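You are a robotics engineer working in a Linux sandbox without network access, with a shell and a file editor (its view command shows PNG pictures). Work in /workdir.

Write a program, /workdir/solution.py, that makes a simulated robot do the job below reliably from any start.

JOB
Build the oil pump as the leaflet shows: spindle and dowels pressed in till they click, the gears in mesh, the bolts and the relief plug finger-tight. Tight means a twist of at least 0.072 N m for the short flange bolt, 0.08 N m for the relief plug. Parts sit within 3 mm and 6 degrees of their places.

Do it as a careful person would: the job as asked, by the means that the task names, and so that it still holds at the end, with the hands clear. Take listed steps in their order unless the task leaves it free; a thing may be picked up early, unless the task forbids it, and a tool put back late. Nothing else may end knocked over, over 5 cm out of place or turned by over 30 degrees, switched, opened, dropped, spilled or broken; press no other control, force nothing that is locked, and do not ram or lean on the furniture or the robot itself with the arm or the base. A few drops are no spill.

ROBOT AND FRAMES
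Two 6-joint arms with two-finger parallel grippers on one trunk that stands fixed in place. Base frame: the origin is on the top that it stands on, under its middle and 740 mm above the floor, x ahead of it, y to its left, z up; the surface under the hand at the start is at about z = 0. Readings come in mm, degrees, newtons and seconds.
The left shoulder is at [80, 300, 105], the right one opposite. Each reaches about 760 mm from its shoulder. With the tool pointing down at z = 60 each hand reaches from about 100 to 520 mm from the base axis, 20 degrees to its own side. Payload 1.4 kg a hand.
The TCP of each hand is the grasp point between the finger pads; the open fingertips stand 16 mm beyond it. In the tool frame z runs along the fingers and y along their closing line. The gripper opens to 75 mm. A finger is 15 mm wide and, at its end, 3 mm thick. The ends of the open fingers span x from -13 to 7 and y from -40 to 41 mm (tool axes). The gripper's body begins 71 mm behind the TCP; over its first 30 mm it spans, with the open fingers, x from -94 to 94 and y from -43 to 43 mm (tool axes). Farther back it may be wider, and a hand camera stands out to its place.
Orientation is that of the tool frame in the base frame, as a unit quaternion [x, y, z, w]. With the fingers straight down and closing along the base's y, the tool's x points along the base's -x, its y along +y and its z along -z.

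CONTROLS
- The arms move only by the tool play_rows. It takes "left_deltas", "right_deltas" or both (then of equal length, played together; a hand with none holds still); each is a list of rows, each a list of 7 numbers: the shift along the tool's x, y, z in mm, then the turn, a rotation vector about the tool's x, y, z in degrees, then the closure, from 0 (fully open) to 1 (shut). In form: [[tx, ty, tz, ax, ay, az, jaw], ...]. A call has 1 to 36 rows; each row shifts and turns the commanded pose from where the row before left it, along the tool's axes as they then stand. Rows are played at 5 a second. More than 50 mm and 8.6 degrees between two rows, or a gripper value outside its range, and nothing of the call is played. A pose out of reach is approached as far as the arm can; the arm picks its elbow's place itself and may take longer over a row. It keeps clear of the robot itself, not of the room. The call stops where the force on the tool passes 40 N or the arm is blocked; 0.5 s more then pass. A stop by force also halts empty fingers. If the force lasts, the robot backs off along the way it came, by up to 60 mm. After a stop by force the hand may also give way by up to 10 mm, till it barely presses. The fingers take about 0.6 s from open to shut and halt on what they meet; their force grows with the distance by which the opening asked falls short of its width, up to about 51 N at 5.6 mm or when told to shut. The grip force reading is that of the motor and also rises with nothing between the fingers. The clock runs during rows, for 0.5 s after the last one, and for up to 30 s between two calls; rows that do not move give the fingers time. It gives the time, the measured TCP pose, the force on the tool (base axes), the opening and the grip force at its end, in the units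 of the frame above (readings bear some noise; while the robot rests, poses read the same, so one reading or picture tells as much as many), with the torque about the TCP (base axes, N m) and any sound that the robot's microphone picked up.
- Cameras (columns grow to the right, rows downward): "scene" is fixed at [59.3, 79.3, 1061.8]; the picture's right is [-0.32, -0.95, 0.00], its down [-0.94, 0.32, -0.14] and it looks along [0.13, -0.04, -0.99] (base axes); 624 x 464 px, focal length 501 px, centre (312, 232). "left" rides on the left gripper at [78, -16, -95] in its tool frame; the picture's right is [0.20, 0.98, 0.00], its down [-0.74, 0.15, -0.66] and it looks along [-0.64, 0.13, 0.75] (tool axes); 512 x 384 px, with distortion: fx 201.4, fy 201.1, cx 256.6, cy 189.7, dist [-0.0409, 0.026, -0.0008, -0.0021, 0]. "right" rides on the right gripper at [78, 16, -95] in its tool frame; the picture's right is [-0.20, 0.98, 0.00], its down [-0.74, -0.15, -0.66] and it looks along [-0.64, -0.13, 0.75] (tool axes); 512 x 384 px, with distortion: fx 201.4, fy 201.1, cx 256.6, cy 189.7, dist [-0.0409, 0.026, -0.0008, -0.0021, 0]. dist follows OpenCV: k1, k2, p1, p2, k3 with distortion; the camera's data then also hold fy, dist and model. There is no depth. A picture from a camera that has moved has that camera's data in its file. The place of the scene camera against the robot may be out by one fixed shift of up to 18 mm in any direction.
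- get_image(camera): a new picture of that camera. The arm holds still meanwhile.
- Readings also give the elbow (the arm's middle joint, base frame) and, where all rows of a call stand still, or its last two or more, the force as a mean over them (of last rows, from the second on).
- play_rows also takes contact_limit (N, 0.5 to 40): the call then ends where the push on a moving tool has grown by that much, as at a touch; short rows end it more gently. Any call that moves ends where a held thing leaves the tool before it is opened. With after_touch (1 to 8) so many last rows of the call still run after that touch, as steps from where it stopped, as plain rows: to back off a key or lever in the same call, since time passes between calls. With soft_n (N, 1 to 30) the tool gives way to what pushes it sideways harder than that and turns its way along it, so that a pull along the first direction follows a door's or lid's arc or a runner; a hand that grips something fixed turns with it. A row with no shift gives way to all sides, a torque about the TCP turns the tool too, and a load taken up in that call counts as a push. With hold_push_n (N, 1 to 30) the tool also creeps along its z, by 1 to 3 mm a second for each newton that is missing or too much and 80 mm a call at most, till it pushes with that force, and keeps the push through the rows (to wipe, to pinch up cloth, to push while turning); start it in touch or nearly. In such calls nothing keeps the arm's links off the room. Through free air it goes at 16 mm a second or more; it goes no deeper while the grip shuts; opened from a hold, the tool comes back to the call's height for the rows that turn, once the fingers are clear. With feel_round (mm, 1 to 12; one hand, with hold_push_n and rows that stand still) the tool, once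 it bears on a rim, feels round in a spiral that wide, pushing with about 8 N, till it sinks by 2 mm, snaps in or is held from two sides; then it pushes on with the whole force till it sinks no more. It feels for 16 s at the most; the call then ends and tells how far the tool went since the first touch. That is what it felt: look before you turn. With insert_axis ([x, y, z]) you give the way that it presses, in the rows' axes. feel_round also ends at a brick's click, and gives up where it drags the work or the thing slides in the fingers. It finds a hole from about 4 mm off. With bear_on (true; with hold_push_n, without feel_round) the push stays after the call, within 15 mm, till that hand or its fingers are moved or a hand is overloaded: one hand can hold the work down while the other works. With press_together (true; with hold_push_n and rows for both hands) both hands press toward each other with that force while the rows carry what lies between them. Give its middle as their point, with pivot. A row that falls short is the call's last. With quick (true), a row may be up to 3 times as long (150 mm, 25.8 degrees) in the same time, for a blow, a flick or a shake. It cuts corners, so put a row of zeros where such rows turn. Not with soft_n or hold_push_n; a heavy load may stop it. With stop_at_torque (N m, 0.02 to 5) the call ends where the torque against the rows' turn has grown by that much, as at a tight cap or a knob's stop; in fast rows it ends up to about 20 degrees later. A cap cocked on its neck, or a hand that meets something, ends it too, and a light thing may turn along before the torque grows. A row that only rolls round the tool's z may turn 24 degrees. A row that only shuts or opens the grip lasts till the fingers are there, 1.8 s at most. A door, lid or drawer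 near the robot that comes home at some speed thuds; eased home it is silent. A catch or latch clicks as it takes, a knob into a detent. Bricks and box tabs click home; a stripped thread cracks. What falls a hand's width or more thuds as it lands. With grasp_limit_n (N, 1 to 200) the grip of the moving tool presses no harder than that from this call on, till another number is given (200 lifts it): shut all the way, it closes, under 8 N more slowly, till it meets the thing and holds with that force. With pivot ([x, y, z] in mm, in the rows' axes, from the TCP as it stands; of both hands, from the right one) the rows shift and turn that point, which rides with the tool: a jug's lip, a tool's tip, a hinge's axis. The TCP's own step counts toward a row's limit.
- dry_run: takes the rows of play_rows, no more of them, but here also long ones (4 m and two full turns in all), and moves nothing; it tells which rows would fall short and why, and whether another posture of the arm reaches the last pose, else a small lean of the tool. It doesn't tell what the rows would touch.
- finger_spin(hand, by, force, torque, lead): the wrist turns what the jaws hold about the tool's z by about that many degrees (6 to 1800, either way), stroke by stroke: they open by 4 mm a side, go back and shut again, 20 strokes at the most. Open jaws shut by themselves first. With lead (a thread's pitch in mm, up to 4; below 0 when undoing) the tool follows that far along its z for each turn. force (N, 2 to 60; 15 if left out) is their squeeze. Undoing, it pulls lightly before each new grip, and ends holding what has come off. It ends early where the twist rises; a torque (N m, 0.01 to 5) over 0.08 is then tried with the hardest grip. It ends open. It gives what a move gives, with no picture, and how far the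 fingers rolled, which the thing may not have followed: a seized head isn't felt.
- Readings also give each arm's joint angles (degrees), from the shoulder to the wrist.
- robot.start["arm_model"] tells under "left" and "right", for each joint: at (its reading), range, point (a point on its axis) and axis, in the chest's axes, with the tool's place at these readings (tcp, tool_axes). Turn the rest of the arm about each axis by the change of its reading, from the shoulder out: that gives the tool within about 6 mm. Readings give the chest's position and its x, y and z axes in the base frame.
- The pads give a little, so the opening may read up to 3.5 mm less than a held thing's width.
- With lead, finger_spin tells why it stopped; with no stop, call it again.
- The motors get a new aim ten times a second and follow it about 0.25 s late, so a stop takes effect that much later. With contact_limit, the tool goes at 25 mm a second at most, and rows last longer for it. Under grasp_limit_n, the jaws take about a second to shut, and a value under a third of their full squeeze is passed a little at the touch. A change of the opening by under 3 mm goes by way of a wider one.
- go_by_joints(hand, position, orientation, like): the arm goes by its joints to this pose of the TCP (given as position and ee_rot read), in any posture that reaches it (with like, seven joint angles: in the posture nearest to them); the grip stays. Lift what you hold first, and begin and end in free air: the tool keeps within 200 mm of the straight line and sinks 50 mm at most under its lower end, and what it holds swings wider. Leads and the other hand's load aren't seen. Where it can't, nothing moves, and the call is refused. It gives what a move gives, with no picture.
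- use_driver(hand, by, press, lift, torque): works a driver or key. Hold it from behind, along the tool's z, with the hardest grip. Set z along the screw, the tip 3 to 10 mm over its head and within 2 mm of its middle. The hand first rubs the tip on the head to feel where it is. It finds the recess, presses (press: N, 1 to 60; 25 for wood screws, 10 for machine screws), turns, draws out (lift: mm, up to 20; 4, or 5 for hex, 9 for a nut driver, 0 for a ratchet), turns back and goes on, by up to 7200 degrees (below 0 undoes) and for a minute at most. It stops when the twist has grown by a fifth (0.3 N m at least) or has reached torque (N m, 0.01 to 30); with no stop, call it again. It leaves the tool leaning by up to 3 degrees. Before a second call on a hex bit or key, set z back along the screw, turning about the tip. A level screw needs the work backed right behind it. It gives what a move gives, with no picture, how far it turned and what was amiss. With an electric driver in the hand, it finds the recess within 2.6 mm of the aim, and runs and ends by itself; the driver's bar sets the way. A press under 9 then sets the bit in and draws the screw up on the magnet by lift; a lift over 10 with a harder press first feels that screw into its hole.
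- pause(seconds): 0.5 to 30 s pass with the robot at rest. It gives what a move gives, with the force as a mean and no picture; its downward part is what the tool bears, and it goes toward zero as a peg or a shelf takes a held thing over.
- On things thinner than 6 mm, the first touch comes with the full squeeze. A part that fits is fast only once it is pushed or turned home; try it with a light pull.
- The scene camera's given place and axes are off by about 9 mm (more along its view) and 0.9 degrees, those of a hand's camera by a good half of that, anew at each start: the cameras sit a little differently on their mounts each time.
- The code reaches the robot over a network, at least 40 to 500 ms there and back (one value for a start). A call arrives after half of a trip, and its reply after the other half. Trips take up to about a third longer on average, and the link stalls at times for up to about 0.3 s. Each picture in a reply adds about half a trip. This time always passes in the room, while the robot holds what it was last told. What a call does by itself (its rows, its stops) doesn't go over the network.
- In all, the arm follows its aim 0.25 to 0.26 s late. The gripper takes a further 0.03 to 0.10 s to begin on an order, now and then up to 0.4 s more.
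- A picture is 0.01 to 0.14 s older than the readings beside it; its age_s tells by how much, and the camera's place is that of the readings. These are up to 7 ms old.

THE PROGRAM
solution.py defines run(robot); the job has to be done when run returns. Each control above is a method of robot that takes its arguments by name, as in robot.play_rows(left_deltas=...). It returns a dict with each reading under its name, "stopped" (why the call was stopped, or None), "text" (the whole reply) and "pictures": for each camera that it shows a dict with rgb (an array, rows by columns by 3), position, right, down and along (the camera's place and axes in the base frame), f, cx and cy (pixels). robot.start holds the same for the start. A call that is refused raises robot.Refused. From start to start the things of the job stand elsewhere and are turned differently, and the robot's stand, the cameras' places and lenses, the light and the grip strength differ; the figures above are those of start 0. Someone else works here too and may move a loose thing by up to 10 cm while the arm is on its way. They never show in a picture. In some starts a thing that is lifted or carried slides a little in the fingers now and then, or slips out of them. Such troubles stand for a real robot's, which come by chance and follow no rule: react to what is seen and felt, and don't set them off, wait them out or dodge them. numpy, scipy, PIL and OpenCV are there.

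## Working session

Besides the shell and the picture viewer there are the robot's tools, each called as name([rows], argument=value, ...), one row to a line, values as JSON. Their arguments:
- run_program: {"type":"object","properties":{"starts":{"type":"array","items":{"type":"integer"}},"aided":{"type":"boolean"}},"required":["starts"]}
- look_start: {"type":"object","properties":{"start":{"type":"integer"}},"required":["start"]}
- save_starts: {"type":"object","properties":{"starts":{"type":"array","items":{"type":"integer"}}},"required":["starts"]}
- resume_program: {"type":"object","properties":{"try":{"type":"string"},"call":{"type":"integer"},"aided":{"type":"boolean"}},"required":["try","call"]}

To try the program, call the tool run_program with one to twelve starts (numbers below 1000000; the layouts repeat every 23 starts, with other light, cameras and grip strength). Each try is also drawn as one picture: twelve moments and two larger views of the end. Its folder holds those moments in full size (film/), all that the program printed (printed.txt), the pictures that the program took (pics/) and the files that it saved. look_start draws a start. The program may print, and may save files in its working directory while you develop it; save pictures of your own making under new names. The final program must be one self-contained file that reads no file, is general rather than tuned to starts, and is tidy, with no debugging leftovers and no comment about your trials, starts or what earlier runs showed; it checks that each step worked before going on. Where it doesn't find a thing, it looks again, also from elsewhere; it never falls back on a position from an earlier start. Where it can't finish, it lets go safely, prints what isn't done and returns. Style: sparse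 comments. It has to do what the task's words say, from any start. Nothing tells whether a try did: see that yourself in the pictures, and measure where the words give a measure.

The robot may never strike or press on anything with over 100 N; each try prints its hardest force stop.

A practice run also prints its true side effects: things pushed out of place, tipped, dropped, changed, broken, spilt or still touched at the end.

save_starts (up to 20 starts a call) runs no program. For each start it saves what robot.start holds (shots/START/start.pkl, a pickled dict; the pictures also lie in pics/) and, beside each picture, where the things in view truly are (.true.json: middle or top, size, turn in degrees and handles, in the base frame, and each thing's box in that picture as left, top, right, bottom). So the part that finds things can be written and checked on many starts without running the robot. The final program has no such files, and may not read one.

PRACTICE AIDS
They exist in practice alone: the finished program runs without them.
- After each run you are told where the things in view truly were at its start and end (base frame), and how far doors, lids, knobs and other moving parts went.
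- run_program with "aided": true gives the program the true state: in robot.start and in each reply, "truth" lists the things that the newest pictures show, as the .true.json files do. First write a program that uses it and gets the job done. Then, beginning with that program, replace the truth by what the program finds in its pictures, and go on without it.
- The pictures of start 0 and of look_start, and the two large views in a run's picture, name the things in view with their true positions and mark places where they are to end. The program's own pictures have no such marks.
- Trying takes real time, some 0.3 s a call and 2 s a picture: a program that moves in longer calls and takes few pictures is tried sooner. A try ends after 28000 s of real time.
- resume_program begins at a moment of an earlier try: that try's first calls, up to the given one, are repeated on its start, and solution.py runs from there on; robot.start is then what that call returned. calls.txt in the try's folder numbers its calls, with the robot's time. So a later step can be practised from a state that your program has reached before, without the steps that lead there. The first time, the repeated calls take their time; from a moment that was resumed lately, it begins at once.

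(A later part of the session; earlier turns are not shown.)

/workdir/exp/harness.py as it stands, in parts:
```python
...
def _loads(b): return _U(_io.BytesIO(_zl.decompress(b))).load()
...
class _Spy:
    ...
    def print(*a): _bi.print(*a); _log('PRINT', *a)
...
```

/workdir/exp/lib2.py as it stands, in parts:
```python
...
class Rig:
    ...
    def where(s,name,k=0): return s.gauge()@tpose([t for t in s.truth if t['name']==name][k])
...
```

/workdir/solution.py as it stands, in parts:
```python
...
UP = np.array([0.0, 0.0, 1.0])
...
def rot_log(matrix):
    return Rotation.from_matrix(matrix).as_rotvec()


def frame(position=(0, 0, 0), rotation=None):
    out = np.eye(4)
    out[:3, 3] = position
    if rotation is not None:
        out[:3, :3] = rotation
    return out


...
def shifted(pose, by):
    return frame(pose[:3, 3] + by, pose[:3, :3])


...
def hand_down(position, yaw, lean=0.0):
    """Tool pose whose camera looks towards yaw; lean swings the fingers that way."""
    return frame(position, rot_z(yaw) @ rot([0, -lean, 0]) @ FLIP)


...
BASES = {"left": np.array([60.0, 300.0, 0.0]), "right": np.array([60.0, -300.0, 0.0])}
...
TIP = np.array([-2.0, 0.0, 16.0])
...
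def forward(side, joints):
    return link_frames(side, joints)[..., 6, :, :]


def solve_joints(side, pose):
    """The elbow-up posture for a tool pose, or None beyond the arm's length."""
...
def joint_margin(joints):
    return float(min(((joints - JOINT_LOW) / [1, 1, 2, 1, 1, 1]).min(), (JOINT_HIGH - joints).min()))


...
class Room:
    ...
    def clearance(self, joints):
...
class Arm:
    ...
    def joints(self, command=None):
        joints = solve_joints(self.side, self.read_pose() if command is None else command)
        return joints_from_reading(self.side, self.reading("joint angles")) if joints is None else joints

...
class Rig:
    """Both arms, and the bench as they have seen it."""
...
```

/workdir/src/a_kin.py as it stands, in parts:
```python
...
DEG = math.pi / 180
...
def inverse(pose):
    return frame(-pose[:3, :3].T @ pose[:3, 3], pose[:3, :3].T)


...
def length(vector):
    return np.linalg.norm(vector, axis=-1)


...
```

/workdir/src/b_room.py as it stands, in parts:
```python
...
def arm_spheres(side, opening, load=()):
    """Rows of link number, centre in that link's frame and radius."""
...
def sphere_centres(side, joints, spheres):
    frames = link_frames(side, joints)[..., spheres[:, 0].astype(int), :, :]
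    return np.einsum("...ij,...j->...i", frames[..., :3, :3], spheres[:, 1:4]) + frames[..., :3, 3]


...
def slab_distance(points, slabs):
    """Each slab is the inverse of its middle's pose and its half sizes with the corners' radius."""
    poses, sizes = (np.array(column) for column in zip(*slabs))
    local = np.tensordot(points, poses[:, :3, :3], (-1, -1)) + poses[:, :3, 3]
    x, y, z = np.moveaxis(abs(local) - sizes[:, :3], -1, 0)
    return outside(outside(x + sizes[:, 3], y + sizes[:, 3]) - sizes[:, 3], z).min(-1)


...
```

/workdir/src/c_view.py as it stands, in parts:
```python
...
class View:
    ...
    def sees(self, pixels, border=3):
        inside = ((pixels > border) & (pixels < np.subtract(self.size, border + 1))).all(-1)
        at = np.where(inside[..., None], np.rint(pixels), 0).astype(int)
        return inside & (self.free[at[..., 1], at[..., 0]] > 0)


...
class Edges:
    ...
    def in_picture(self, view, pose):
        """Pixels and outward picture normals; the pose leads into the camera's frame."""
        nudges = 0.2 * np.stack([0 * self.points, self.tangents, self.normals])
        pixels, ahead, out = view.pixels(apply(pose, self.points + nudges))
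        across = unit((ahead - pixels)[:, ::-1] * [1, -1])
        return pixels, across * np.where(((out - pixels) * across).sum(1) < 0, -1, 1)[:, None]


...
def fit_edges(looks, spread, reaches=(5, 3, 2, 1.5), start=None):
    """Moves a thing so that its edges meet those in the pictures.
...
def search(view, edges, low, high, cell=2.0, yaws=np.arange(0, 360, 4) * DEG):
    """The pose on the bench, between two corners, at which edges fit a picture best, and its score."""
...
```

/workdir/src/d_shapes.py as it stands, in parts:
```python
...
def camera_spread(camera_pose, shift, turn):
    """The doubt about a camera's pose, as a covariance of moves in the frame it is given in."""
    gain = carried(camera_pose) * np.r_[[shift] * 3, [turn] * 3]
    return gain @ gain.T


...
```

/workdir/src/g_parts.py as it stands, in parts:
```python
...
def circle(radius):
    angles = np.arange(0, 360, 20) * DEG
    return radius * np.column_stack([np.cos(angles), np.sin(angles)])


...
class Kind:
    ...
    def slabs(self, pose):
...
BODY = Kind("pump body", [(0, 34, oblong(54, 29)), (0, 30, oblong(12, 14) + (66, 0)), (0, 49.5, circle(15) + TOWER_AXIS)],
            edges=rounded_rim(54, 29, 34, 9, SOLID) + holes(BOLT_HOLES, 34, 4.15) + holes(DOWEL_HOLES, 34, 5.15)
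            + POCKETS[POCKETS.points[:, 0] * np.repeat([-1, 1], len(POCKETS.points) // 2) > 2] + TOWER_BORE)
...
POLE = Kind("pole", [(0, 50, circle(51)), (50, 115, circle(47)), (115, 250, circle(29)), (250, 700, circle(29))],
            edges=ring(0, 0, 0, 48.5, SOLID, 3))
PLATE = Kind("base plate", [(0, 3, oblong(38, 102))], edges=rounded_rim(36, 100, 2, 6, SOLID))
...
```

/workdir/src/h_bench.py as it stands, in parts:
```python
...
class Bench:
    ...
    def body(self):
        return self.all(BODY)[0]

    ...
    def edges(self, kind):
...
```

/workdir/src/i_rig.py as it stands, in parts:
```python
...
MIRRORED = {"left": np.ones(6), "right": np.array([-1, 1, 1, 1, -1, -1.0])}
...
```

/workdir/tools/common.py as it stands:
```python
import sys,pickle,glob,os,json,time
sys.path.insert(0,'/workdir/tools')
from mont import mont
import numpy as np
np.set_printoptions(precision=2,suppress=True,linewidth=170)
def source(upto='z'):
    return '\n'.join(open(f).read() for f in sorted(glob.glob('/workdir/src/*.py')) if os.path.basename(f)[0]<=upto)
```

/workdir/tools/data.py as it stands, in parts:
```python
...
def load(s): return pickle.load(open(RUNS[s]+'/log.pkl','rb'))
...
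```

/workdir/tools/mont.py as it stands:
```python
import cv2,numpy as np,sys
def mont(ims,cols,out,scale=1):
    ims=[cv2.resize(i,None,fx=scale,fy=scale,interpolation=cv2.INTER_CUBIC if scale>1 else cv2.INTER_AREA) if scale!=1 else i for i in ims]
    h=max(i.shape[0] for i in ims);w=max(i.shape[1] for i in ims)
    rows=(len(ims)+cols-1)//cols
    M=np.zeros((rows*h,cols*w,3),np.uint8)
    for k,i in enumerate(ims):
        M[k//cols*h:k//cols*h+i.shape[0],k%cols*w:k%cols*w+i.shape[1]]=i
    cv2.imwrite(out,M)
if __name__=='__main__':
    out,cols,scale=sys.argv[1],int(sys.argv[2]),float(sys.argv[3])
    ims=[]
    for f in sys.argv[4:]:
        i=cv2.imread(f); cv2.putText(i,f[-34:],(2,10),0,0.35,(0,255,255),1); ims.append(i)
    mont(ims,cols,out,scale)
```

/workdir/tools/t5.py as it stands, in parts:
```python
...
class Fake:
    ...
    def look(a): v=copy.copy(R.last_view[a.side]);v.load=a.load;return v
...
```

```bash
cd /workdir; sed -n '/^  185 /,/STEP 7/p' runs/021_start1/out.txt | grep -v choose_grasp | cut -c1-220 | sed 's/ tip / /'
```

```text
  185 421s R1 382.1 -403.9 2.8 y152 miss 0.3 -0.7 0.8 F -1 -0 -1 M-0.01 w57.8/53 cover(385,-409 z0..15 y151 t0)
  186 424s R8 382.5 -404.5 80.5 y152 miss 0.5 -0.6 1.6 F -1 1 -0 M-0.01 w0.0/41 ## stopped in row 8 (right hand): the held thing left the tool; the commanded pose is now the measured one ['stopped in row 8 (right han
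! pick_up cover TROUBLE it slipped from the fingers
! fit cover 0 TROUBLE it slipped from the fingers
PRINT cover: it slipped from the fingers
  187 426s R2 382.5 -404.5 80.5 y152 miss 0.0 0.0 0.0 F 0 -0 -0 M0.00 w0.0/40 
  188 427s R1 382.5 -404.4 80.5 y152 miss -0.0 0.2 -0.0 F 2 -0 0 M-0.03 w13.9/0 
> fit cover 1
> pick_up cover
  189 430s R11 392.4 -353.2 109.2 y77 miss -0.2 -1.2 0.2 F 1 -0 -0 M0.02 w74.5/0 
  190 PIC right 
  191 433s R13 330.6 -387.2 108.2 y162 miss 0.3 0.2 -0.8 F 0 -0 -0 M0.03 w74.5/0 
  192 PIC right 
  193 437s R13 359.4 -452.2 109.0 y-113 miss -0.7 0.3 0.0 F -0 -0 0 M0.00 w74.5/0 
  194 PIC right 
 . find_again cover [  ] -> None (0.6s)
  195 442s R14 381.6 -404.0 75.0 y152 miss -0.3 -0.2 -1.0 F 0 0 0 M-0.01 w74.5/0 
  196 PIC right 
 . locate  cover<381.8 -403.8 0.0 y152.0 t0.0> -> <383.5 -404.2 -0.3 y152.0 t0.0> (0.3s)
  197 445s R9 383.0 -404.3 74.8 y152 miss -0.4 -0.1 -1.2 F -0 -0 1 M-0.02 w74.5/0 
  198 448s R14 383.4 -404.2 1.9 y152 miss -0.1 -0.0 -0.1 F 3 -1 -0 M0.02 w74.5/0 
  199 450s R1 383.5 -404.5 1.4 y152 miss 0.0 -0.4 -0.6 F -0 0 1 M-0.01 w57.8/53 
  200 452s R8 383.1 -404.4 71.3 y152 miss -0.4 0.0 -6.1 F -0 -0 -2 M0.00 w57.8/53 cover(386,-410 z69..85 y151 t0)
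 . pick_up cover -> right (1.4s)
  201 458s R16 183.5 24.9 72.7 y178 miss -1.5 -0.9 -4.7 F -0 2 -2 M-0.01 w57.8/54 cover(187,20 z70..87 y178 t1)
  202 PIC right 
 . locate hold(-1.8 0.0 17.4 s0.0 y0.0) pump body<212.6 -131.8 0.0 y177.7 t0.0> -> <214.7 -132.7 -0.2 y177.6 t0.0> (0.2s)
 . measure_load hold(-1.8 0.0 17.4 s0.0 y0.0) -> hold(-1.4 -0.2 17.0 s-0.4 y-0.0) (0.1s)
  203 460s R7 215.0 -133.7 74.1 y178 miss -0.3 -1.3 -2.9 F -1 -0 -2 M0.01 w57.8/53 cover(218,-138 z72..88 y177 t1)
  204 463s R9 216.1 -133.1 73.5 y178 miss 0.8 -0.7 -3.5 F -1 0 -1 M0.01 w57.8/53 cover(220,-137 z72..88 y177 t1)
  205 466s R9 215.6 -132.3 77.1 y178 miss 0.4 0.1 0.2 F 1 -0 -2 M-0.02 w57.8/53 cover(220,-136 z76..91 y177 t0)
  206 468s R9 215.9 -132.8 65.3 y178 miss 0.7 -0.4 0.3 F 0 1 -2 M0.01 w57.8/53 cover(220,-137 z64..80 y177 t0)
  207 471s R9 214.2 -132.7 65.2 y178 miss -1.0 -0.3 0.2 F 0 1 -2 M-0.02 w57.8/53 cover(218,-137 z64..79 y177 t0)
  208 473s R9 215.3 -132.2 64.9 y178 miss 0.1 0.2 -0.1 F -2 -1 -2 M-0.01 w57.8/53 cover(220,-137 z63..79 y177 t0)
  209 475s R4 216.2 -131.2 60.8 y178 miss 1.0 1.3 5.9 F 1 -0 4 M0.01 w57.8/53 cover(220,-136 z60..75 y177 t0)
  210 476s R3 216.1 -131.1 60.6 y178 miss 0.9 1.3 9.8 F 3 0 7 M-0.02 w57.8/53 spindle(233,-137 z3..43 y-80 t0)
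  211 479s R13 213.8 -133.1 55.6 y178 miss -1.4 -0.1 0.2 F -0 0 -1 M-0.02 w57.8/53 drive(202,-136 z3..60 y-13 t1) cover(218,-137 z54..70 y177 t1)
 . wiggle 0 0.01 -> None (0.0s)
  212 481s R4 214.4 -132.4 46.9 y178 miss -0.8 0.0 1.3 F -1 -1 -1 M0.01 w57.8/53 cover(218,-136 z45..62 y177 t1)
  213 482s R4 213.7 -132.2 37.4 y178 miss -1.5 0.2 0.5 F -0 -1 -1 M-0.01 w57.8/53 cover(217,-136 z35..52 y177 t1) dowel(173,-134 z23..46 y-175 t0)
  214 484s R3 214.0 -132.0 36.2 y178 miss -1.2 0.4 5.2 F -1 -0 2 M-0.03 w57.8/53 cover(217,-136 z34..51 y177 t1)
 . slide_in 34 0.01 -> None (0.1s)
  215 485s R2 213.2 -131.4 36.3 y178 miss -0.8 0.7 0.1 F 0 0 -1 M0.02 w57.8/53 
  216 486s R1 213.2 -131.3 36.3 y178 miss -0.8 0.7 0.2 F 0 1 1 M0.00 w69.7/0 cover(217,-136 z34..49 y177 t0)
  217 488s R6 212.4 -131.0 75.5 y178 miss -0.9 0.3 -0.5 F -0 0 -1 M0.01 w69.7/0 
> confirm right cover
  218 PIC right 
 . locate  pump body<214.6 -132.5 0.0 y177.6 t0.0> -> <212.1 -131.9 0.1 y177.7 t0.0> (0.3s)
 . shows_fitted  cover -> True (0.3s)
=== STEP 6 bolt call 218
> fit bolt 0
> pick_up bolt
  219 492s R6 249.9 0.9 80.0 y-166 miss -1.6 3.0 4.0 F -1 -0 0 M0.01 w49.6/0 
  220 PIC right 
 . locate  bolt<251.5 -2.1 0.0 y44.3 t0.0> -> <253.4 -2.2 0.0 y59.1 t0.0> (0.1s)
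  221 494s R4 253.6 -1.0 79.8 y-151 miss 0.2 1.2 3.8 F -1 -2 0 M0.02 w35.7/0 
  222 497s R9 253.3 -1.4 77.6 y-151 miss -0.0 0.8 1.6 F 1 1 0 M0.01 w35.7/0 
  223 500s R12 252.5 -1.2 32.8 y-151 miss -0.9 1.0 3.5 F -1 -1 -1 M0.01 w35.7/0 
  224 502s R9 254.2 -2.0 29.1 y-151 miss 0.9 0.3 -0.2 F 0 0 0 M-0.03 w35.7/0 
  225 505s R9 254.2 -2.4 27.6 y-151 miss 0.8 -0.1 -1.7 F -0 -1 0 M0.01 w35.7/0 
  226 508s R9 253.3 -2.1 30.2 y-151 miss -0.0 0.1 0.9 F 0 -1 0 M-0.02 w35.7/0 
  227 509s R1 253.3 -2.2 30.2 y-151 miss -0.0 0.0 0.9 F 1 -0 -0 M0.01 w12.6/53 bolt(258,-7 z0..36 y-51 t0)
  228 511s R8 254.7 -1.4 106.8 y-151 miss 1.4 0.8 0.6 F -1 0 -0 M0.01 w12.2/53 bolt(259,-6 z77..112 y-52 t0)
 . pick_up bolt -> right (1.7s)
  229 516s R18 239.9 -91.9 107.5 y-22 miss 0.5 -0.1 1.3 F 1 -0 -0 M-0.03 w12.2/52 bolt(243,-97 z78..114 y75 t1)
  230 PIC right 
 . locate hold(-2.1 0.0 46.2 s-0.1 y150.2) pump body<212.1 -131.9 0.0 y177.7 t0.0> -> <213.1 -130.8 -0.3 y177.8 t0.0> (0.1s)
 . measure_load hold(-2.1 0.0 46.2 s-0.1 y150.2) -> hold(-4.9 -0.4 48.7 s-1.3 y150.1) (0.1s)
  231 518s R3 253.5 -112.2 109.1 y-22 miss -1.5 1.1 0.4 F 0 0 1 M0.00 w12.2/54 bolt(256,-116 z79..115 y75 t1)
  232 520s R9 254.3 -111.8 109.6 y-22 miss -0.7 1.5 0.9 F -0 1 -0 M-0.02 w12.2/53 bolt(258,-117 z80..116 y74 t1)
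  233 523s R9 256.5 -114.3 108.3 y-22 miss 1.5 -1.0 -0.4 F -0 1 -1 M0.00 w12.2/53 bolt(259,-118 z79..114 y73 t1)
  234 525s R9 255.5 -113.2 109.5 y-22 miss 0.6 0.1 0.8 F -0 -0 -0 M-0.01 w11.9/53 bolt(259,-118 z80..116 y72 t1)
  235 527s R4 255.1 -113.6 91.1 y-22 miss 0.2 -0.3 1.4 F -0 -0 1 M-0.01 w11.9/53 bolt(258,-118 z62..98 y71 t1)
  236 PIC right 
 . locate hold(-4.9 -0.4 48.7 s-1.3 y150.1) pump body<213.3 -130.9 0.0 y177.8 t0.0> -> <213.2 -131.4 -0.0 y177.6 t0.0> (0.3s)
  237 530s R9 255.9 -114.3 85.7 y-22 miss 1.0 -0.3 -0.0 F -1 -1 -1 M0.02 w11.9/53 bolt(259,-118 z56..92 y70 t1)
  238 533s R9 254.5 -114.5 86.3 y-22 miss -0.5 -0.5 0.5 F -1 -0 -0 M0.02 w11.9/53 bolt(258,-119 z57..93 y70 t1)
  239 535s R9 256.1 -114.9 86.5 y-22 miss 1.2 -0.9 0.8 F 0 -0 -0 M-0.03 w11.9/53 bolt(259,-119 z56..92 y70 t1)
  240 538s R9 255.2 -113.4 85.2 y-22 miss 0.2 0.7 -0.5 F 1 0 1 M0.01 w11.9/53 bolt(259,-118 z55..91 y70 t1)
  241 540s R9 254.5 -113.6 86.0 y-22 miss -0.5 0.4 0.3 F -1 0 -1 M-0.02 w11.9/54 bolt(258,-118 z56..92 y69 t1)
  242 542s R4 255.1 -113.0 77.6 y-22 miss 0.1 1.0 1.6 F -1 1 0 M-0.03 w11.9/52 bolt(258,-117 z48..84 y69 t1)
  243 543s R4 253.9 -113.2 69.0 y-22 miss -1.0 0.8 1.4 F -0 0 0 M0.01 w11.9/53 bolt(258,-117 z39..75 y69 t1)
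  244 545s R4 254.0 -113.9 61.3 y-22 miss -0.9 0.1 1.1 F -1 2 2 M-0.01 w11.9/53 spindle(233,-136 z3..43 y-80 t0) bolt(257,-118 z32..67 y69 t0)
 . slide_in 31.50 0 -> None (0.0s)
> screw  <213.2 -131.4 -0.0 y177.6 t0.0> bolt 0
  245 548s R9q 252.8 -113.5 60.3 y159 miss 0.1 1.0 5.0 F 2 3 5 M0.05 w11.9/53 bolt(257,-118 z31..67 y-111 t0)
  246 550s R10q 253.9 -112.7 60.9 y-22 miss 0.9 0.4 0.8 F 1 1 1 M-0.01 w23.8/0 
  247 553s R9q 253.0 -113.1 60.2 y158 miss 0.1 0.4 1.9 F 0 1 4 M0.04 w12.2/20 cover(217,-136 z34..49 y178 t0) bolt(257,-117 z31..66 y69 t0)
  248 556s R10q 253.7 -113.0 60.2 y-22 miss 0.6 0.1 0.6 F 1 2 -0 M-0.04 w24.1/0 bolt(257,-117 z31..66 y68 t0)
  249 559s R9q 252.9 -112.9 59.0 y158 miss -0.0 0.6 1.4 F -1 -1 -1 M0.00 w12.2/19 body(198,-135 z0..50 y178 t0) idler(234,-136 z14..34 y-32 t0) dowel(262,-137 z23..46 y163 t1) bolt(257,-117 z30..65 y-111 t0)
  250 562s R10q 253.7 -113.2 58.1 y-22 miss 0.7 -0.2 -0.8 F 2 2 0 M-0.04 w24.1/0 
  251 565s R9q 252.5 -113.0 57.3 y158 miss -0.4 0.5 0.3 F 2 0 1 M0.04 w12.2/26 bolt(257,-118 z29..65 y69 t0)
  252 568s R10q 253.0 -111.8 57.4 y-22 miss -0.0 1.2 -0.9 F 0 2 1 M-0.01 w24.1/0 
  253 571s R9q 253.1 -112.9 56.4 y159 miss 0.2 0.6 0.0 F -0 1 -0 M0.05 w12.2/26 cover(218,-135 z34..49 y178 t0) spindle(234,-136 z3..43 y-79 t0) bolt(257,-117 z29..64 y-111 t0)
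  254 574s R10q 254.0 -112.6 57.5 y-22 miss 1.0 0.4 -0.1 F 0 2 1 M-0.02 w24.1/0 
  255 578s R9q 253.2 -113.0 57.0 y158 miss 0.3 0.6 1.2 F 0 -1 0 M0.06 w12.2/19 bolt(257,-117 z28..64 y70 t0)
  256 580s R10q 253.7 -112.4 55.2 y-22 miss 0.6 0.7 -1.8 F -0 0 -1 M-0.04 w24.1/0 
  257 583s R9q 253.5 -112.4 54.4 y158 miss 0.6 1.2 -0.8 F -1 -0 2 M0.03 w12.2/27 body(198,-134 z0..50 y178 t0) drive(202,-135 z4..60 y-12 t0) dowel(262,-137 z23..46 y164 t1) bolt(257,-117 z27..63 y-111 t0)
  258 586s R10q 253.9 -113.1 55.8 y-22 miss 0.9 0.0 -0.6 F -1 -1 -1 M-0.04 w24.1/0 
  259 589s R9q 252.5 -112.6 54.9 y158 miss -0.4 1.0 0.3 F -2 -1 -0 M-0.03 w12.2/26 bolt(257,-117 z27..62 y69 t0)
  260 592s R10q 254.0 -111.9 55.4 y-22 miss 0.9 1.1 -0.4 F 0 2 -0 M-0.03 w24.1/0 
  261 595s R9q 253.2 -112.5 54.5 y158 miss 0.2 1.0 0.5 F 1 1 3 M0.04 w12.2/26 bolt(257,-117 z26..62 y-111 t0)
  262 598s R10q 254.9 -111.8 54.8 y-22 miss 1.9 1.2 -0.4 F 1 1 -0 M-0.01 w24.1/0 
  263 601s R9 254.0 -112.7 54.1 y-22 miss 1.0 0.3 -1.0 F 1 -1 0 M0.00 w24.1/0 
  264 603s R9 253.1 -112.0 55.6 y-22 miss 0.0 1.1 0.5 F 0 2 1 M-0.01 w24.1/0 
  265 606s R9 254.1 -113.3 55.0 y-22 miss 1.0 -0.3 -0.1 F 0 1 0 M-0.02 w24.1/0 
  266 608s R9 253.3 -114.1 54.8 y-22 miss 0.3 -1.0 -0.3 F 0 0 0 M0.03 w24.1/0 
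  267 611s R9 254.2 -111.1 55.6 y-22 miss 1.2 1.9 0.4 F -0 0 1 M0.02 w24.1/0 
  268 614s R9q 253.1 -112.2 54.9 y158 miss 0.2 1.4 1.5 F -0 0 -0 M0.04 w12.2/20 spindle(234,-135 z3..43 y-79 t0) dowel(262,-136 z23..46 y164 t1) bolt(257,-116 z26..61 y70 t0)
  269 617s R10q 252.9 -112.8 54.4 y-22 miss -0.1 0.2 -0.1 F -1 0 -1 M-0.04 w24.1/0 bolt(257,-116 z26..61 y69 t0)
  270 620s R9q 253.5 -112.4 54.1 y158 miss 0.6 1.1 1.4 F 1 0 0 M0.03 w12.2/19 bolt(257,-117 z25..60 y-112 t0)
  271 623s R10q 251.3 -113.7 53.4 y-22 miss -1.8 -0.7 -0.5 F -0 0 0 M-0.02 w24.1/0 
  272 630s R31s 254.4 -113.9 52.8 y159 miss 1.5 -0.3 0.7 F 1 1 -0 M0.03 w12.2/20 idler(234,-137 z14..34 y-32 t0) drive(202,-136 z4..60 y-13 t0) cover(218,-136 z34..49 y178 t0) spindle(234,-137 z3..43 y-80 t0) bolt(25
  273 633s R10q 252.9 -112.3 53.2 y-22 miss -0.1 0.7 -0.1 F 2 1 2 M-0.04 w24.1/0 
  274 635s R31s 252.4 -112.5 53.2 y-33 miss -0.2 2.1 5.4 F -0 1 1 M-0.05 w12.2/20 ## stopped in row 4 (right hand): the torque grew by the amount asked; the commanded pose is now the measured one ['stopped in row 4 (
 . run_down  -> None (0.8s)
  275 636s R2q 252.5 -112.4 52.3 y-33 miss -0.6 0.6 -1.0 F -0 1 -0 M-0.01 w24.1/0 
  276 639s R9 252.9 -112.0 52.5 y-33 miss -0.2 1.0 -0.8 F 1 -0 -0 M0.04 w24.1/0 
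  277 642s R9 253.0 -113.7 52.7 y-33 miss -0.0 -0.7 -0.6 F -0 1 -1 M0.00 w24.1/0 
  278 643s R2 252.9 -113.1 52.5 y-33 miss 2.6 1.6 6.9 F -1 1 5 M-0.04 w11.9/53 bolt(257,-118 z24..60 y57 t0)
  279 644s R2 252.7 -113.1 52.5 y-35 miss 2.4 1.5 6.8 F 1 -0 4 M0.11 w11.9/53 bolt(257,-118 z24..60 y55 t0)
  280 645s R2 252.9 -112.9 52.5 y-37 miss 2.5 1.7 6.8 F 0 -1 4 M0.16 w11.9/53 body(198,-134 z0..50 y177 t0) idler(234,-136 z14..34 y-33 t0) drive(202,-135 z4..60 y-14 t0) cover(217,-135 z34..49 y177 t0) spindle(233,-
  281 646s R2 252.8 -112.8 52.4 y-39 miss 2.4 1.7 6.7 F -1 -2 3 M0.29 w11.9/53 bolt(257,-118 z24..60 y52 t0)
  282 648s R3 253.0 -114.2 52.2 y-40 miss 0.3 -1.0 -0.1 F -1 -0 0 M0.05 w23.8/0 body(198,-134 z0..50 y176 t0) idler(234,-136 z14..34 y-34 t0) cover(217,-135 z34..49 y176 t0) dowel(173,-132 z23..46 y-176 t0) bolt(258,
 . tighten  -> True (0.1s)
  283 650s R5 252.3 -115.7 74.0 y-40 miss -0.7 -1.4 -2.0 F 0 0 -1 M-0.01 w23.8/0 
=== STEP 7 bolt call 283
```

```bash
cd /workdir; cat > tools/rp.py <<'E'
from common import *
exec(source()+open('/workdir/exp/harness.py').read())
def looks(run):
    f=open(glob.glob(f'/workdir/runs/{run}')[0]+'/looks.pkl','rb')
    while True:
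        try: yield pickle.load(f)
        except EOFError: return
def restore(d):
    J=_loads(d['state']);p=dict(d['picture']);p['rgb']=cv2.imdecode(p['rgb'],-1);R=J.rig;arm=R.arms[d['side']=='right']
    R.call=lambda *a,**k:{'pictures':{d['side']:p}}
    v=R.look(arm);v.rgb=p['rgb'];return J,v,arm
def overlay(v,items,z=2):
    im=cv2.resize(np.ascontiguousarray(v.rgb[...,::-1]),None,fx=z,fy=z,interpolation=cv2.INTER_CUBIC)
    m=cv2.resize(v.free,None,fx=z,fy=z);im[cv2.morphologyEx(m,cv2.MORPH_GRADIENT,np.ones((2,2)))>0]=(255,0,255)
    for pts,c in items:
        for x,y in pts: cv2.circle(im,(int((x+.5)*z),int((y+.5)*z)),1,c,-1)
    return im
def sheet(ims,cols,name):
    h=max(i.shape[0] for i in ims);w=max(i.shape[1] for i in ims);rows=-(-len(ims)//cols);o=np.zeros((h*rows,w*cols,3),np.uint8)
    for k,i in enumerate(ims): o[k//cols*h:k//cols*h+i.shape[0],k%cols*w:k%cols*w+i.shape[1]]=i
    cv2.imwrite('/workdir/v/'+name+'.png',o)
E
for r in 0 1 2; do grep -B1 "pump body.*None" runs/021_start$r/out.txt | grep PIC | awk '{printf $1" "}'; echo; done
cat > tools/a1.py <<'E'
exec(open('/workdir/tools/rp.py').read())
ims=[]
for run,ns in eval(sys.argv[1]):
    for d in looks(run):
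        if d['n'] in ns:
            J,v,arm=restore(d);B=J.bench;b=B.body();e=B.edges(BODY);P=inverse(v.pose)@b.pose;px,_=e.in_picture(v,P)
            m,inf,f=fit_edges([(v,P,e)],camera_spread(inverse(P),3,DEG),(7,5,4,3,2,1.5))
            print(run,d['n'],v.sees(px).mean(),f,m)
            ims.append(overlay(v,[(px[v.sees(px)],(0,0,255))])[200:700,200:850])
sheet(ims,2,'a')
E
cd tools; python a1.py "[('021_start0',[46])]"
```

```text
46 53 60 83 90 97 119 126 
360 478 485 492 518 525 532 560 567 
320 327 334 362 369 376 400 407 
021_start0 46 0.36688311688311687 0.9646017699115044 [-0.17 -0.22  0.2  -0.   -0.    0.  ]
```

```bash
cd /workdir/tools; python a1.py "[('021_start0',[46]),('021_start1',[360,478]),('021_start2',[320])]"
```

```text
021_start0 46 0.36688311688311687 0.9646017699115044 [-0.17 -0.22  0.2  -0.   -0.    0.  ]
021_start1 360 0.3716475095785441 0.7628865979381443 [ 0.8   0.36  0.23  0.   -0.    0.  ]
021_start1 478 0.17937219730941703 0.3409090909090909 [ 3.21 -0.36  0.56  0.   -0.    0.  ]
021_start2 320 0.2950191570881226 0.6891891891891891 [-0.35  0.6   1.    0.    0.    0.  ]
```

View /workdir/v/a.png

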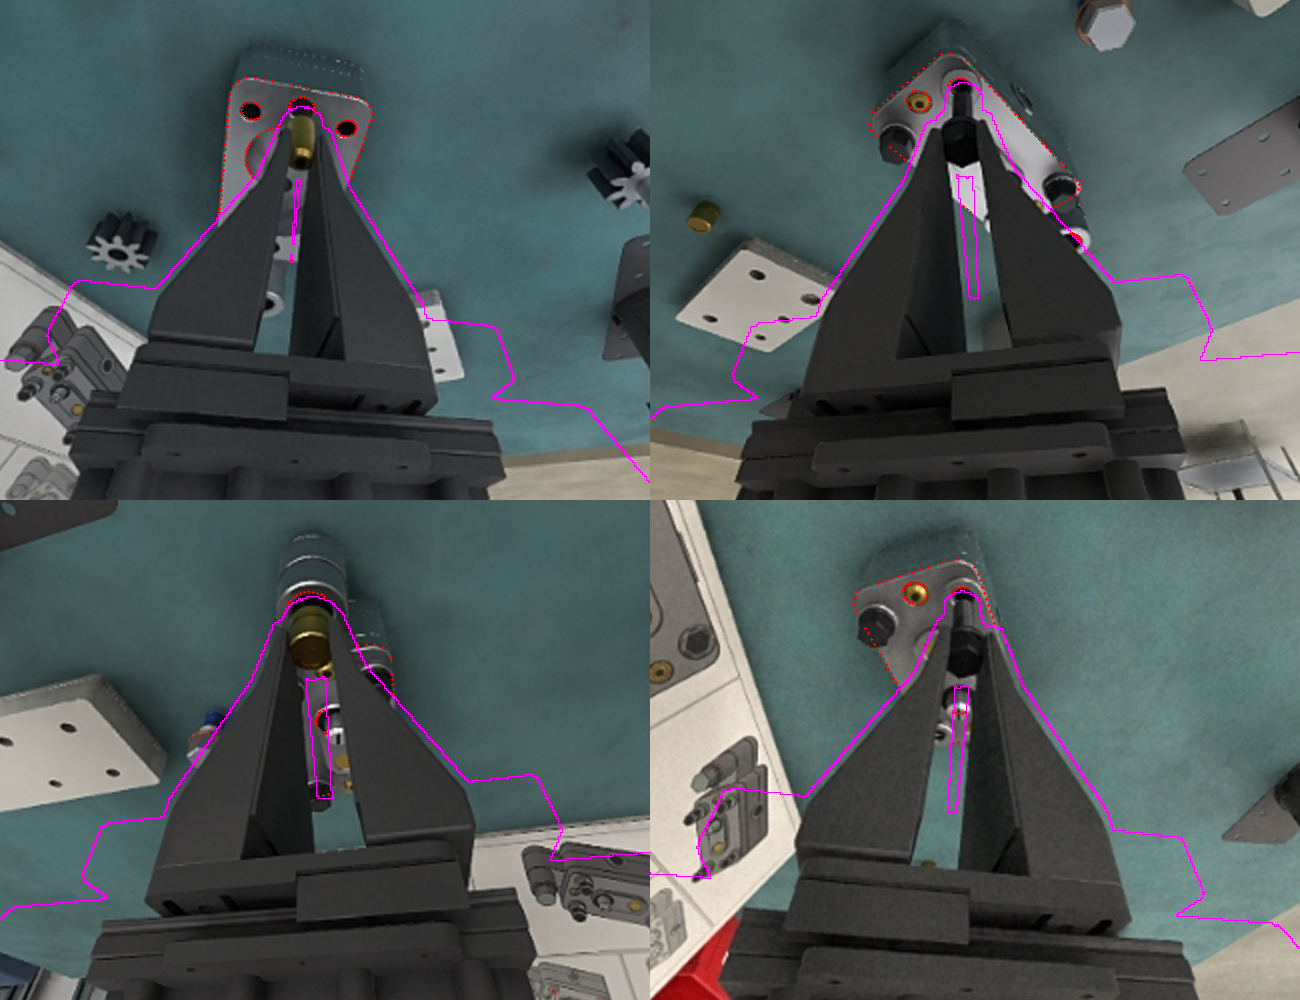

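```bash
cd /workdir; grep -l dry_run exp/*.py; grep -rh -i "would\|another posture" runs/00[2-9]*/{printed,out}.txt 2>/dev/null | cut -c1-420 | sort | uniq | head -12; for r in 1 2; do grep -h "out of reach" runs/021_start$r/out.txt | cut -c1-330 | head -5; done; grep -B12 "doesn't get" runs/021_start2/out.txt | head -16 | cut -c1-200
```

```text
exp/e1.py
{'stopped': None, 'text': 'right hand would fall short: row 1 (row 1: joint 4 at its end (1 is at the shoulder); short by 140.0 mm and 0.0 degrees; no clear posture reaches the last pose from here)', 'right hand would fall short': 'row 1 (row 1: joint 4 at its end (1 is at the shoulder); short by 140.0 mm and 0.0 degrees; no clear posture reaches the last pose from here)', 'truth': [{'name': 'oil pump body', 'centre'
> fit dowel 0
> pick_up dowel
 . choose_grasp dowel [dowel<527.2 532.3 0.0 y24.5 t0.0>] -> [[16.55 left <528.7 531.1 31.0 y-35.5 t0.5> <-2.1 0.0 31.0 y-60.0 t0.2>] ] (0.1s)
  62 148s L16 tip 528.4 534.8 78.6 y-35 miss 1.2 2.5 2.6 F -1 -0 0 M0.04 w49.7/0 red bench bin(690,730 z0..75 y-88 t0)
  63 PIC left 
 . locate  dowel<527.2 532.3 0.0 y24.5 t0.0> -> <527.7 530.8 0.0 y27.5 t0.0> (0.0s)
 . choose_grasp dowel [dowel<527.7 530.8 0.0 y27.5 t0.0>] -> [[25.15 left <527.0 531.3 31.1 y-32.5 t10.0> <-4.6 0.0 30.8 y-60.4 t10.0>] ] (0.5s)
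  64 152s L10 tip 529.3 530.7 80.0 y-32 miss 1.6 -0.1 4.0 F -1 -0 0 M0.01 w29.6/0 
  65 155s L9 tip 526.1 529.8 73.5 y-33 miss -1.6 -1.1 -2.5 F -1 -0 -1 M0.00 w29.6/0 
  66 157s L9 tip 527.2 531.4 71.8 y-33 miss -0.5 0.6 -4.2 F 2 1 1 M0.01 w29.6/0 
  67 160s L9 tip 529.1 529.8 77.3 y-33 miss 1.4 -1.0 1.3 F 5 2 1 M-0.01 w29.6/0 
  68 162s L9 tip 528.1 530.7 80.4 y-33 miss 0.4 -0.1 4.4 F -1 -1 -1 M0.04 w29.6/0 
! pick_up dowel TROUBLE the left hand doesn't get to its place
! fit dowel 0 TROUBLE the left hand doesn't get to its place
PRINT dowel: the left hand doesn't get to its place
```

```bash
cd /workdir; ls runs | tail -5; ls -la src solution.py
```

```text
020_start45
021_start0
021_start1
021_start2
021_start6
-rw-r--r-- 1 agent agent 107180 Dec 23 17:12 solution.py

src:
total 128
drwxr-xr-x  2 agent agent  4096 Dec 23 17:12 .
drwxr-xr-x 11 agent agent  4096 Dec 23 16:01 ..
-rw-r--r--  1 agent agent  4364 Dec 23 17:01 a_kin.py
-rw-r--r--  1 agent agent  5141 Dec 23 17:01 b_room.py
-rw-r--r--  1 agent agent 12993 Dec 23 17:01 c_view.py
-rw-r--r--  1 agent agent  3639 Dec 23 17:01 d_shapes.py
-rw-r--r--  1 agent agent  5955 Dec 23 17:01 e_calib.py
-rw-r--r--  1 agent agent  5661 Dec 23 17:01 f_arm.py
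-rw-r--r--  1 agent agent 11231 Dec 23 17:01 g_parts.py
-rw-r--r--  1 agent agent 19294 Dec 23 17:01 h_bench.py
-rw-r--r--  1 agent agent  7582 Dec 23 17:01 i_rig.py
-rw-r--r--  1 agent agent 11147 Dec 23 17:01 j_plan.py
-rw-r--r--  1 agent agent 13503 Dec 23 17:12 k_job.py
```

```bash
cd /workdir; cat > exp/e14.py <<'E'
import pickle,time
def run(robot):
    rig=Rig(robot);rng=np.random.default_rng(int(abs(robot.start['left_wrist_force'][0]*1000+robot.start['right_wrist_force'][1]*100+robot.start['right_position'][2]*10)))
    out=[];t0=time.time()
    while len(out)<450:
        arm=rig.arms[rng.integers(2)];s=1 if arm.side=='left' else -1
        if rng.random()<0.65: a,r=rng.uniform(-125,110)*DEG,rng.uniform(60,215);p=BASES[arm.side]+[r*math.cos(a),s*r*math.sin(a),0]
        else: a,r=rng.uniform(-70,100)*DEG,rng.uniform(62,150);p=np.array([r*math.cos(a),s*r*math.sin(a),0])
        yaw=rng.uniform(0,2*math.pi);lean=rng.choice([0,0,0,15,-15,30,-30,44,-44])*DEG
        low=hand_down(p+5*UP,yaw,lean)@frame(-TIP);high=shifted(low,95*UP)
        qs=[solve_joints(arm.side,x) for x in(low,high)]
        if any(q is None or joint_margin(q)<0 for q in qs): continue
        room=rig.room(arm,floor=0)
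        if room.clearance(qs[0])<-35 or room.clearance(qs[0])>45: continue
        q0=arm.joints();via=np.array([qs[1][0],-5*DEG,100*DEG,60*DEG,qs[1][4],qs[1][5]])
        poses=list(forward(arm.side,np.vstack([np.linspace(q0,via,9),np.linspace(via,qs[1],7)[1:]])))+[low]
        rows=[[*map(float,np.r_[(d:=inverse(a)@b)[:3,3],rot_log(d[:3,:3])/DEG]),0.6] for a,b in zip(poses,poses[1:])]
        try: r=robot.dry_run(**{arm.side+'_deltas':rows})['text']
        except robot.Refused as e: r='REFUSED %s'%e
        out.append((arm.side,poses,r))
        if len(out)%50==0: pickle.dump(out,open('probe.pkl','wb'))
E
(cat src/*.py exp/e14.py) > solution.py
```

```text
(no output)
```

run_program(starts=[0,6,15], aided=true)

```text
start 0: the program ran to its end; ended at 76 s after 450 calls; force stops 0; side effects: none; picture: runs/022_start0/film.png
truly, at the start (base frame, mm): oil pump body middle [286.0, 61.0, 25.0], turned 56.0 degrees; idler gear middle [399.0, 70.0, 10.0], turned -169.0 degrees; drive gear middle [109.0, 110.0, 28.0], turned -106.0 degrees; pump cover middle [393.0, -125.0, 8.0], turned -35.0 degrees; relief plunger middle [294.0, 165.0, 9.0], turned 41.0 degrees; idler spindle middle [360.0, 287.0, 20.0], turned -42.0 degrees; dowel middle [413.0, 274.0, 12.0], turned -38.0 degrees; short flange bolt middle [425.0, -298.0, 18.0], turned 163.0 degrees; short flange bolt middle [101.0, -105.0, 18.0], turned -94.0 degrees; short flange bolt middle [166.0, -62.0, 18.0], turned -35.0 degrees; short flange bolt middle [416.0, -41.0, 18.0], turned -70.0 degrees; relief plug middle [283.0, -67.0, 18.0], turned 83.0 degrees; pump parts holder middle [270.0, 280.0, 7.0], turned -90.0 degrees; short bolt holder middle [265.0, -190.0, 11.0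], turned -90.0 degrees; leaflet middle [581.0, 59.0, 133.0], turned -87.0 degrees; red bench bin middle [690.0, 530.0, 38.0], turned -88.0 degrees
truly, at the end (base frame, mm): oil pump body middle [286.0, 61.0, 25.0], turned 56.0 degrees; idler gear middle [399.0, 70.0, 10.0], turned -169.0 degrees; drive gear middle [109.0, 110.0, 28.0], turned -106.0 degrees; pump cover middle [393.0, -125.0, 8.0], turned -35.0 degrees; relief plunger middle [294.0, 165.0, 9.0], turned 41.0 degrees; idler spindle middle [360.0, 287.0, 20.0], turned -42.0 degrees; dowel middle [413.0, 274.0, 12.0], turned -38.0 degrees; short flange bolt middle [425.0, -298.0, 18.0], turned 163.0 degrees; short flange bolt middle [101.0, -105.0, 18.0], turned -94.0 degrees; short flange bolt middle [166.0, -62.0, 18.0], turned -35.0 degrees; short flange bolt middle [416.0, -41.0, 18.0], turned -70.0 degrees; relief plug middle [283.0, -67.0, 18.0], turned 83.0 degrees; pump parts holder middle [270.0, 280.0, 7.0], turned -90.0 degrees; short bolt holder middle [265.0, -190.0, 11.0], turned -90.0 degrees; leaflet middle [581.0, 59.0, 133.0], turned -87.0 degrees; red bench bin middle [690.0, 530.0, 38.0], turned -88.0 degrees

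start 6: the program ran to its end; ended at 54 s after 450 calls; force stops 0; side effects: none; picture: runs/022_start6/film.png
truly, at the start (base frame, mm): oil pump body middle [153.0, -89.0, 25.0], turned -110.0 degrees; idler gear middle [375.0, 134.0, 10.0], turned -93.0 degrees; drive gear middle [290.0, 302.0, 28.0], turned -161.0 degrees; pump cover middle [398.0, -292.0, 8.0], turned 103.0 degrees; relief plunger middle [419.0, 47.0, 9.0], turned -142.0 degrees; idler spindle middle [346.0, 1.0, 20.0], turned 173.0 degrees; dowel middle [400.0, 190.0, 12.0], turned -99.0 degrees; short flange bolt middle [366.0, -41.0, 18.0], turned 179.0 degrees; short flange bolt middle [338.0, 47.0, 18.0], turned -48.0 degrees; short flange bolt middle [328.0, -121.0, 18.0], turned 96.0 degrees; short flange bolt middle [332.0, -181.0, 18.0], turned -168.0 degrees; relief plug middle [157.0, -237.0, 18.0], turned -12.0 degrees; short bolt holder middle [265.0, -290.0, 11.0], turned -90.0 degrees; pump parts holder middle [270.0, 180.0, 7.0], turned -90.0 degrees; leaflet middle [587.0, -99.0, 133.0], turned -90.0 degrees; red bench bin middle [690.0, 430.0, 38.0], turned -88.0 degrees
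truly, at the end (base frame, mm): oil pump body middle [153.0, -89.0, 25.0], turned -110.0 degrees; idler gear middle [375.0, 134.0, 10.0], turned -93.0 degrees; drive gear middle [290.0, 302.0, 28.0], turned -161.0 degrees; pump cover middle [398.0, -292.0, 8.0], turned 103.0 degrees; relief plunger middle [419.0, 47.0, 9.0], turned -142.0 degrees; idler spindle middle [346.0, 1.0, 20.0], turned 173.0 degrees; dowel middle [400.0, 190.0, 12.0], turned -99.0 degrees; short flange bolt middle [366.0, -41.0, 18.0], turned 179.0 degrees; short flange bolt middle [338.0, 47.0, 18.0], turned -48.0 degrees; short flange bolt middle [328.0, -121.0, 18.0], turned 96.0 degrees; short flange bolt middle [332.0, -181.0, 18.0], turned -168.0 degrees; relief plug middle [157.0, -237.0, 18.0], turned -12.0 degrees; short bolt holder middle [265.0, -290.0, 11.0], turned -90.0 degrees; pump parts holder middle [270.0, 180.0, 7.0], turned -90.0 degrees; leaflet middle [587.0, -99.0, 133.0], turned -90.0 degrees; red bench bin middle [690.0, 430.0, 38.0], turned -88.0 degrees

start 15: the program ran to its end; ended at 141 s after 450 calls; force stops 0; side effects: none; picture: runs/022_start15/film.png
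truly, at the start (base frame, mm): oil pump body middle [368.0, 199.0, 25.0], turned -2.0 degrees; idler gear middle [216.0, 208.0, 10.0], turned 29.0 degrees; drive gear middle [408.0, 291.0, 28.0], turned -157.0 degrees; pump cover middle [165.0, 101.0, 8.0], turned -30.0 degrees; relief plunger middle [222.0, 516.0, 9.0], turned -130.0 degrees; idler spindle middle [391.0, 380.0, 20.0], turned 147.0 degrees; dowel middle [143.0, 239.0, 12.0], turned -179.0 degrees; short flange bolt middle [409.0, -173.0, 18.0], turned -54.0 degrees; short flange bolt middle [320.0, 79.0, 18.0], turned 167.0 degrees; short flange bolt middle [441.0, 67.0, 18.0], turned -134.0 degrees; short flange bolt middle [267.0, 128.0, 18.0], turned 100.0 degrees; relief plug middle [257.0, -205.0, 18.0], turned -18.0 degrees; pump parts holder middle [270.0, 380.0, 7.0], turned -90.0 degrees; short bolt holder middle [265.0, -90.0, 11.0], turned -90.0 degrees; leaflet middle [612.0, 89.0, 133.0], turned -101.0 degrees; red bench bin middle [690.0, 630.0, 38.0], turned -88.0 degrees
truly, at the end (base frame, mm): oil pump body middle [368.0, 199.0, 25.0], turned -2.0 degrees; idler gear middle [216.0, 208.0, 10.0], turned 29.0 degrees; drive gear middle [408.0, 291.0, 28.0], turned -157.0 degrees; pump cover middle [165.0, 101.0, 8.0], turned -30.0 degrees; relief plunger middle [222.0, 516.0, 9.0], turned -130.0 degrees; idler spindle middle [391.0, 380.0, 20.0], turned 147.0 degrees; dowel middle [143.0, 239.0, 12.0], turned -179.0 degrees; short flange bolt middle [409.0, -173.0, 18.0], turned -54.0 degrees; short flange bolt middle [320.0, 79.0, 18.0], turned 167.0 degrees; short flange bolt middle [441.0, 67.0, 18.0], turned -134.0 degrees; short flange bolt middle [267.0, 128.0, 18.0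], turned 100.0 degrees; relief plug middle [257.0, -205.0, 18.0], turned -18.0 degrees; pump parts holder middle [270.0, 380.0, 7.0], turned -90.0 degrees; short bolt holder middle [265.0, -90.0, 11.0], turned -90.0 degrees; leaflet middle [612.0, 89.0, 133.0], turned -101.0 degrees; red bench bin middle [690.0, 630.0, 38.0], turned -88.0 degrees
```

```bash
cd /workdir/tools; cat > a2.py <<'E'
from common import *
import re,collections
exec(source())
D=[x for f in glob.glob('/workdir/runs/022_*/probe.pkl') for x in pickle.load(open(f,'rb'))]
C=collections.Counter(re.sub(r'[\d.]+ (mm|deg)','#',r)[:230].replace('left','X').replace('right','X') for _,_,r in D)
for k,n in C.most_common(14): print(n,k)
E
python a2.py
```

```text
571 every row is in reach
106 X hand would fall short: row 15 (row 15: the arm would meet the robot's body; short by # and #rees; no clear posture reaches the last pose from here)
86 X hand would fall short: row 14, 15 (row 14: the arm would meet the robot's body; short by # and #rees; no clear posture reaches the last pose from here)
30 X hand would fall short: row 7, 8, 9, 10, 11, 12, 13, 14, 15 (row 7: the arm would meet the robot's body; short by # and #rees; another posture of the arm reaches the last pose)
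29 X hand would fall short: row 15 (row 15: the arm would meet the robot's body; short by # and #rees; another posture of the arm reaches the last pose)
25 X hand would fall short: row 8, 9, 10, 11, 12, 13, 14, 15 (row 8: the arm would meet the robot's body; short by # and #rees; no clear posture reaches the last pose from here)
23 X hand would fall short: row 8, 9, 10, 11, 12, 13, 14, 15 (row 8: the arm would meet the robot's body; short by # and #rees; another posture of the arm reaches the last pose)
23 X hand would fall short: row 6, 7, 8, 9, 10, 11, 12, 13, 14, 15 (row 6: the arm would meet the robot's body; short by # and #rees; another posture of the arm reaches the last pose)
23 X hand would fall short: row 7, 8, 9, 10, 11, 12, 13, 14, 15 (row 7: the arm would meet the robot's body; short by # and #rees; no clear posture reaches the last pose from here)
9 X hand would fall short: row 9, 10, 11, 12, 13, 14, 15 (row 9: the arm would meet the robot's body; short by # and #rees; another posture of the arm reaches the last pose)
5 X hand would fall short: row 6, 7, 8, 9, 10, 11, 12, 13, 14, 15 (row 6: the arm would meet the robot's body; short by # and #rees; no clear posture reaches the last pose from here)
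4 X hand would fall short: row 9, 10, 11, 12, 13, 14, 15 (row 9: the arm would meet the robot's body; short by # and #rees; no clear posture reaches the last pose from here)
4 X hand would fall short: row 13, 14, 15 (row 13: the arm would meet the robot's body; short by # and #rees; no clear posture reaches the last pose from here)
4 X hand would fall short: row 15 (row 15: the arm would meet the robot's body; short by # and #rees; no clear posture reaches the last pose from here; it does with the tool turned by [-2.0, 15.0, 0.0] degrees about the base axes
```

```bash
cd /workdir/tools; cat > a2.py <<'E'
from common import *
import re,collections
exec(source())
D=[x for f in glob.glob('/workdir/runs/022_*/probe.pkl') for x in pickle.load(open(f,'rb'))]
OK,BD,BAD=[],[],[]
for side,P,r in D:
    M=MIRRORED[side];Q=lambda p:solve_joints(side,p)*M
    m=re.search(r'\(row (\d+): ([^;]*); short by ([\d.]+) mm',r)
    if not m: OK+=[Q(P[-1]),Q(P[-2])];continue
    k,d=int(m[1]),float(m[3])
    if 'body' not in m[2]: continue
    OK.append(Q(P[k-1]))
    if k==15: BD.append(Q(shifted(P[-1],d*UP)))
    else: BAD.append((Q(P[k]),d,k))
OK,BD=np.array(OK),np.array(BD);pickle.dump((OK,BD,BAD),open('/tmp/keep.pkl','wb'))
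sp=arm_spheres('left',30)
def gaps(q):
    c=sphere_centres('left',q,sp);mv=sp[:,0]>=2;r=sp[:,4]
    g={'pole':np.where(mv,slab_distance(c,POLE.slabs(frame()))-r,999),'plate':np.where(mv,slab_distance(c,PLATE.slabs(frame(BASES['left'])))-r,999)}
    for n,t in(('base',[0]),('l0',[1]),('l1',[2,3,4,5,6])):
        g[n]=np.where(sp[:,0]>=3,(length(c[:,None]-c[t])-r[:,None]-r[t]).min(1),999)
    return {k:(v.min(),v.argmin()) for k,v in g.items()}
if __name__=='__main__':
  for name,S in(('OK',OK),('BD',BD)):
    G=[gaps(q) for q in S]
    for k in G[0]:
        v=[g[k][0] for g in G if name=='OK' or min(g,key=lambda j:g[j][0])==k]
        if v: print(name,k,len(v),np.percentile(v,[0,1,5,25,50,75,95,100]),collections.Counter(tuple(sp[g[k][1],:4].round().astype(int).tolist()) for g in G if min(g,key=lambda j:g[j][0])==k and name=='BD').most_common(4))
  print(np.percentile([min(v[0] for v in gaps(q).values()) for q,d,k in BAD if d<25],[0,5,25,50,75,95,100]))
E
python a2.py
```

```text
OK pole 1921 [-62.76 -44.5  -25.35  20.31 127.58 222.86 285.96 421.23] []
OK plate 1921 [ 13.01  27.6   47.79  97.94 121.33 172.02 266.83 300.7 ] []
OK base 1921 [ 16.16  41.29  56.87  83.08 112.62 195.55 284.81 339.17] []
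OK l0 1921 [ -0.24   7.34  19.56  47.52  77.06 161.45 245.07 308.02] []
OK l1 1921 [ -8.3    4.89  22.04  55.43  85.57 131.25 158.24 158.24] []
BD pole 115 [-42.51 -39.05 -28.28 -12.78  -5.07   5.7   24.08  38.46] [((6, 86, -16, -103), 25), ((6, -55, -47, -66), 15), ((3, -62, 0, 68), 9), ((6, -20, -30, -80), 8)]
BD plate 9 [30.23 30.42 31.17 38.06 42.51 51.38 54.54 56.08] [((6, 4, 16, 14), 4), ((6, -7, 16, 14), 3), ((6, 86, -16, -103), 1), ((6, -27, 20, -16), 1)]
BD l0 195 [-3.18 -1.42  1.93 11.44 21.43 28.7  42.76 58.48] [((6, 86, -16, -103), 41), ((6, -55, 47, -66), 40), ((6, -28, 35, -52), 27), ((6, -4, 28, -54), 25)]
BD l1 68 [-10.23  -8.96  -6.53  -3.37  -0.54   5.57  12.64  42.94] [((6, 86, -16, -103), 68)]
[-66.32 -54.18 -36.85 -13.55  12.05  24.02  29.99]
```

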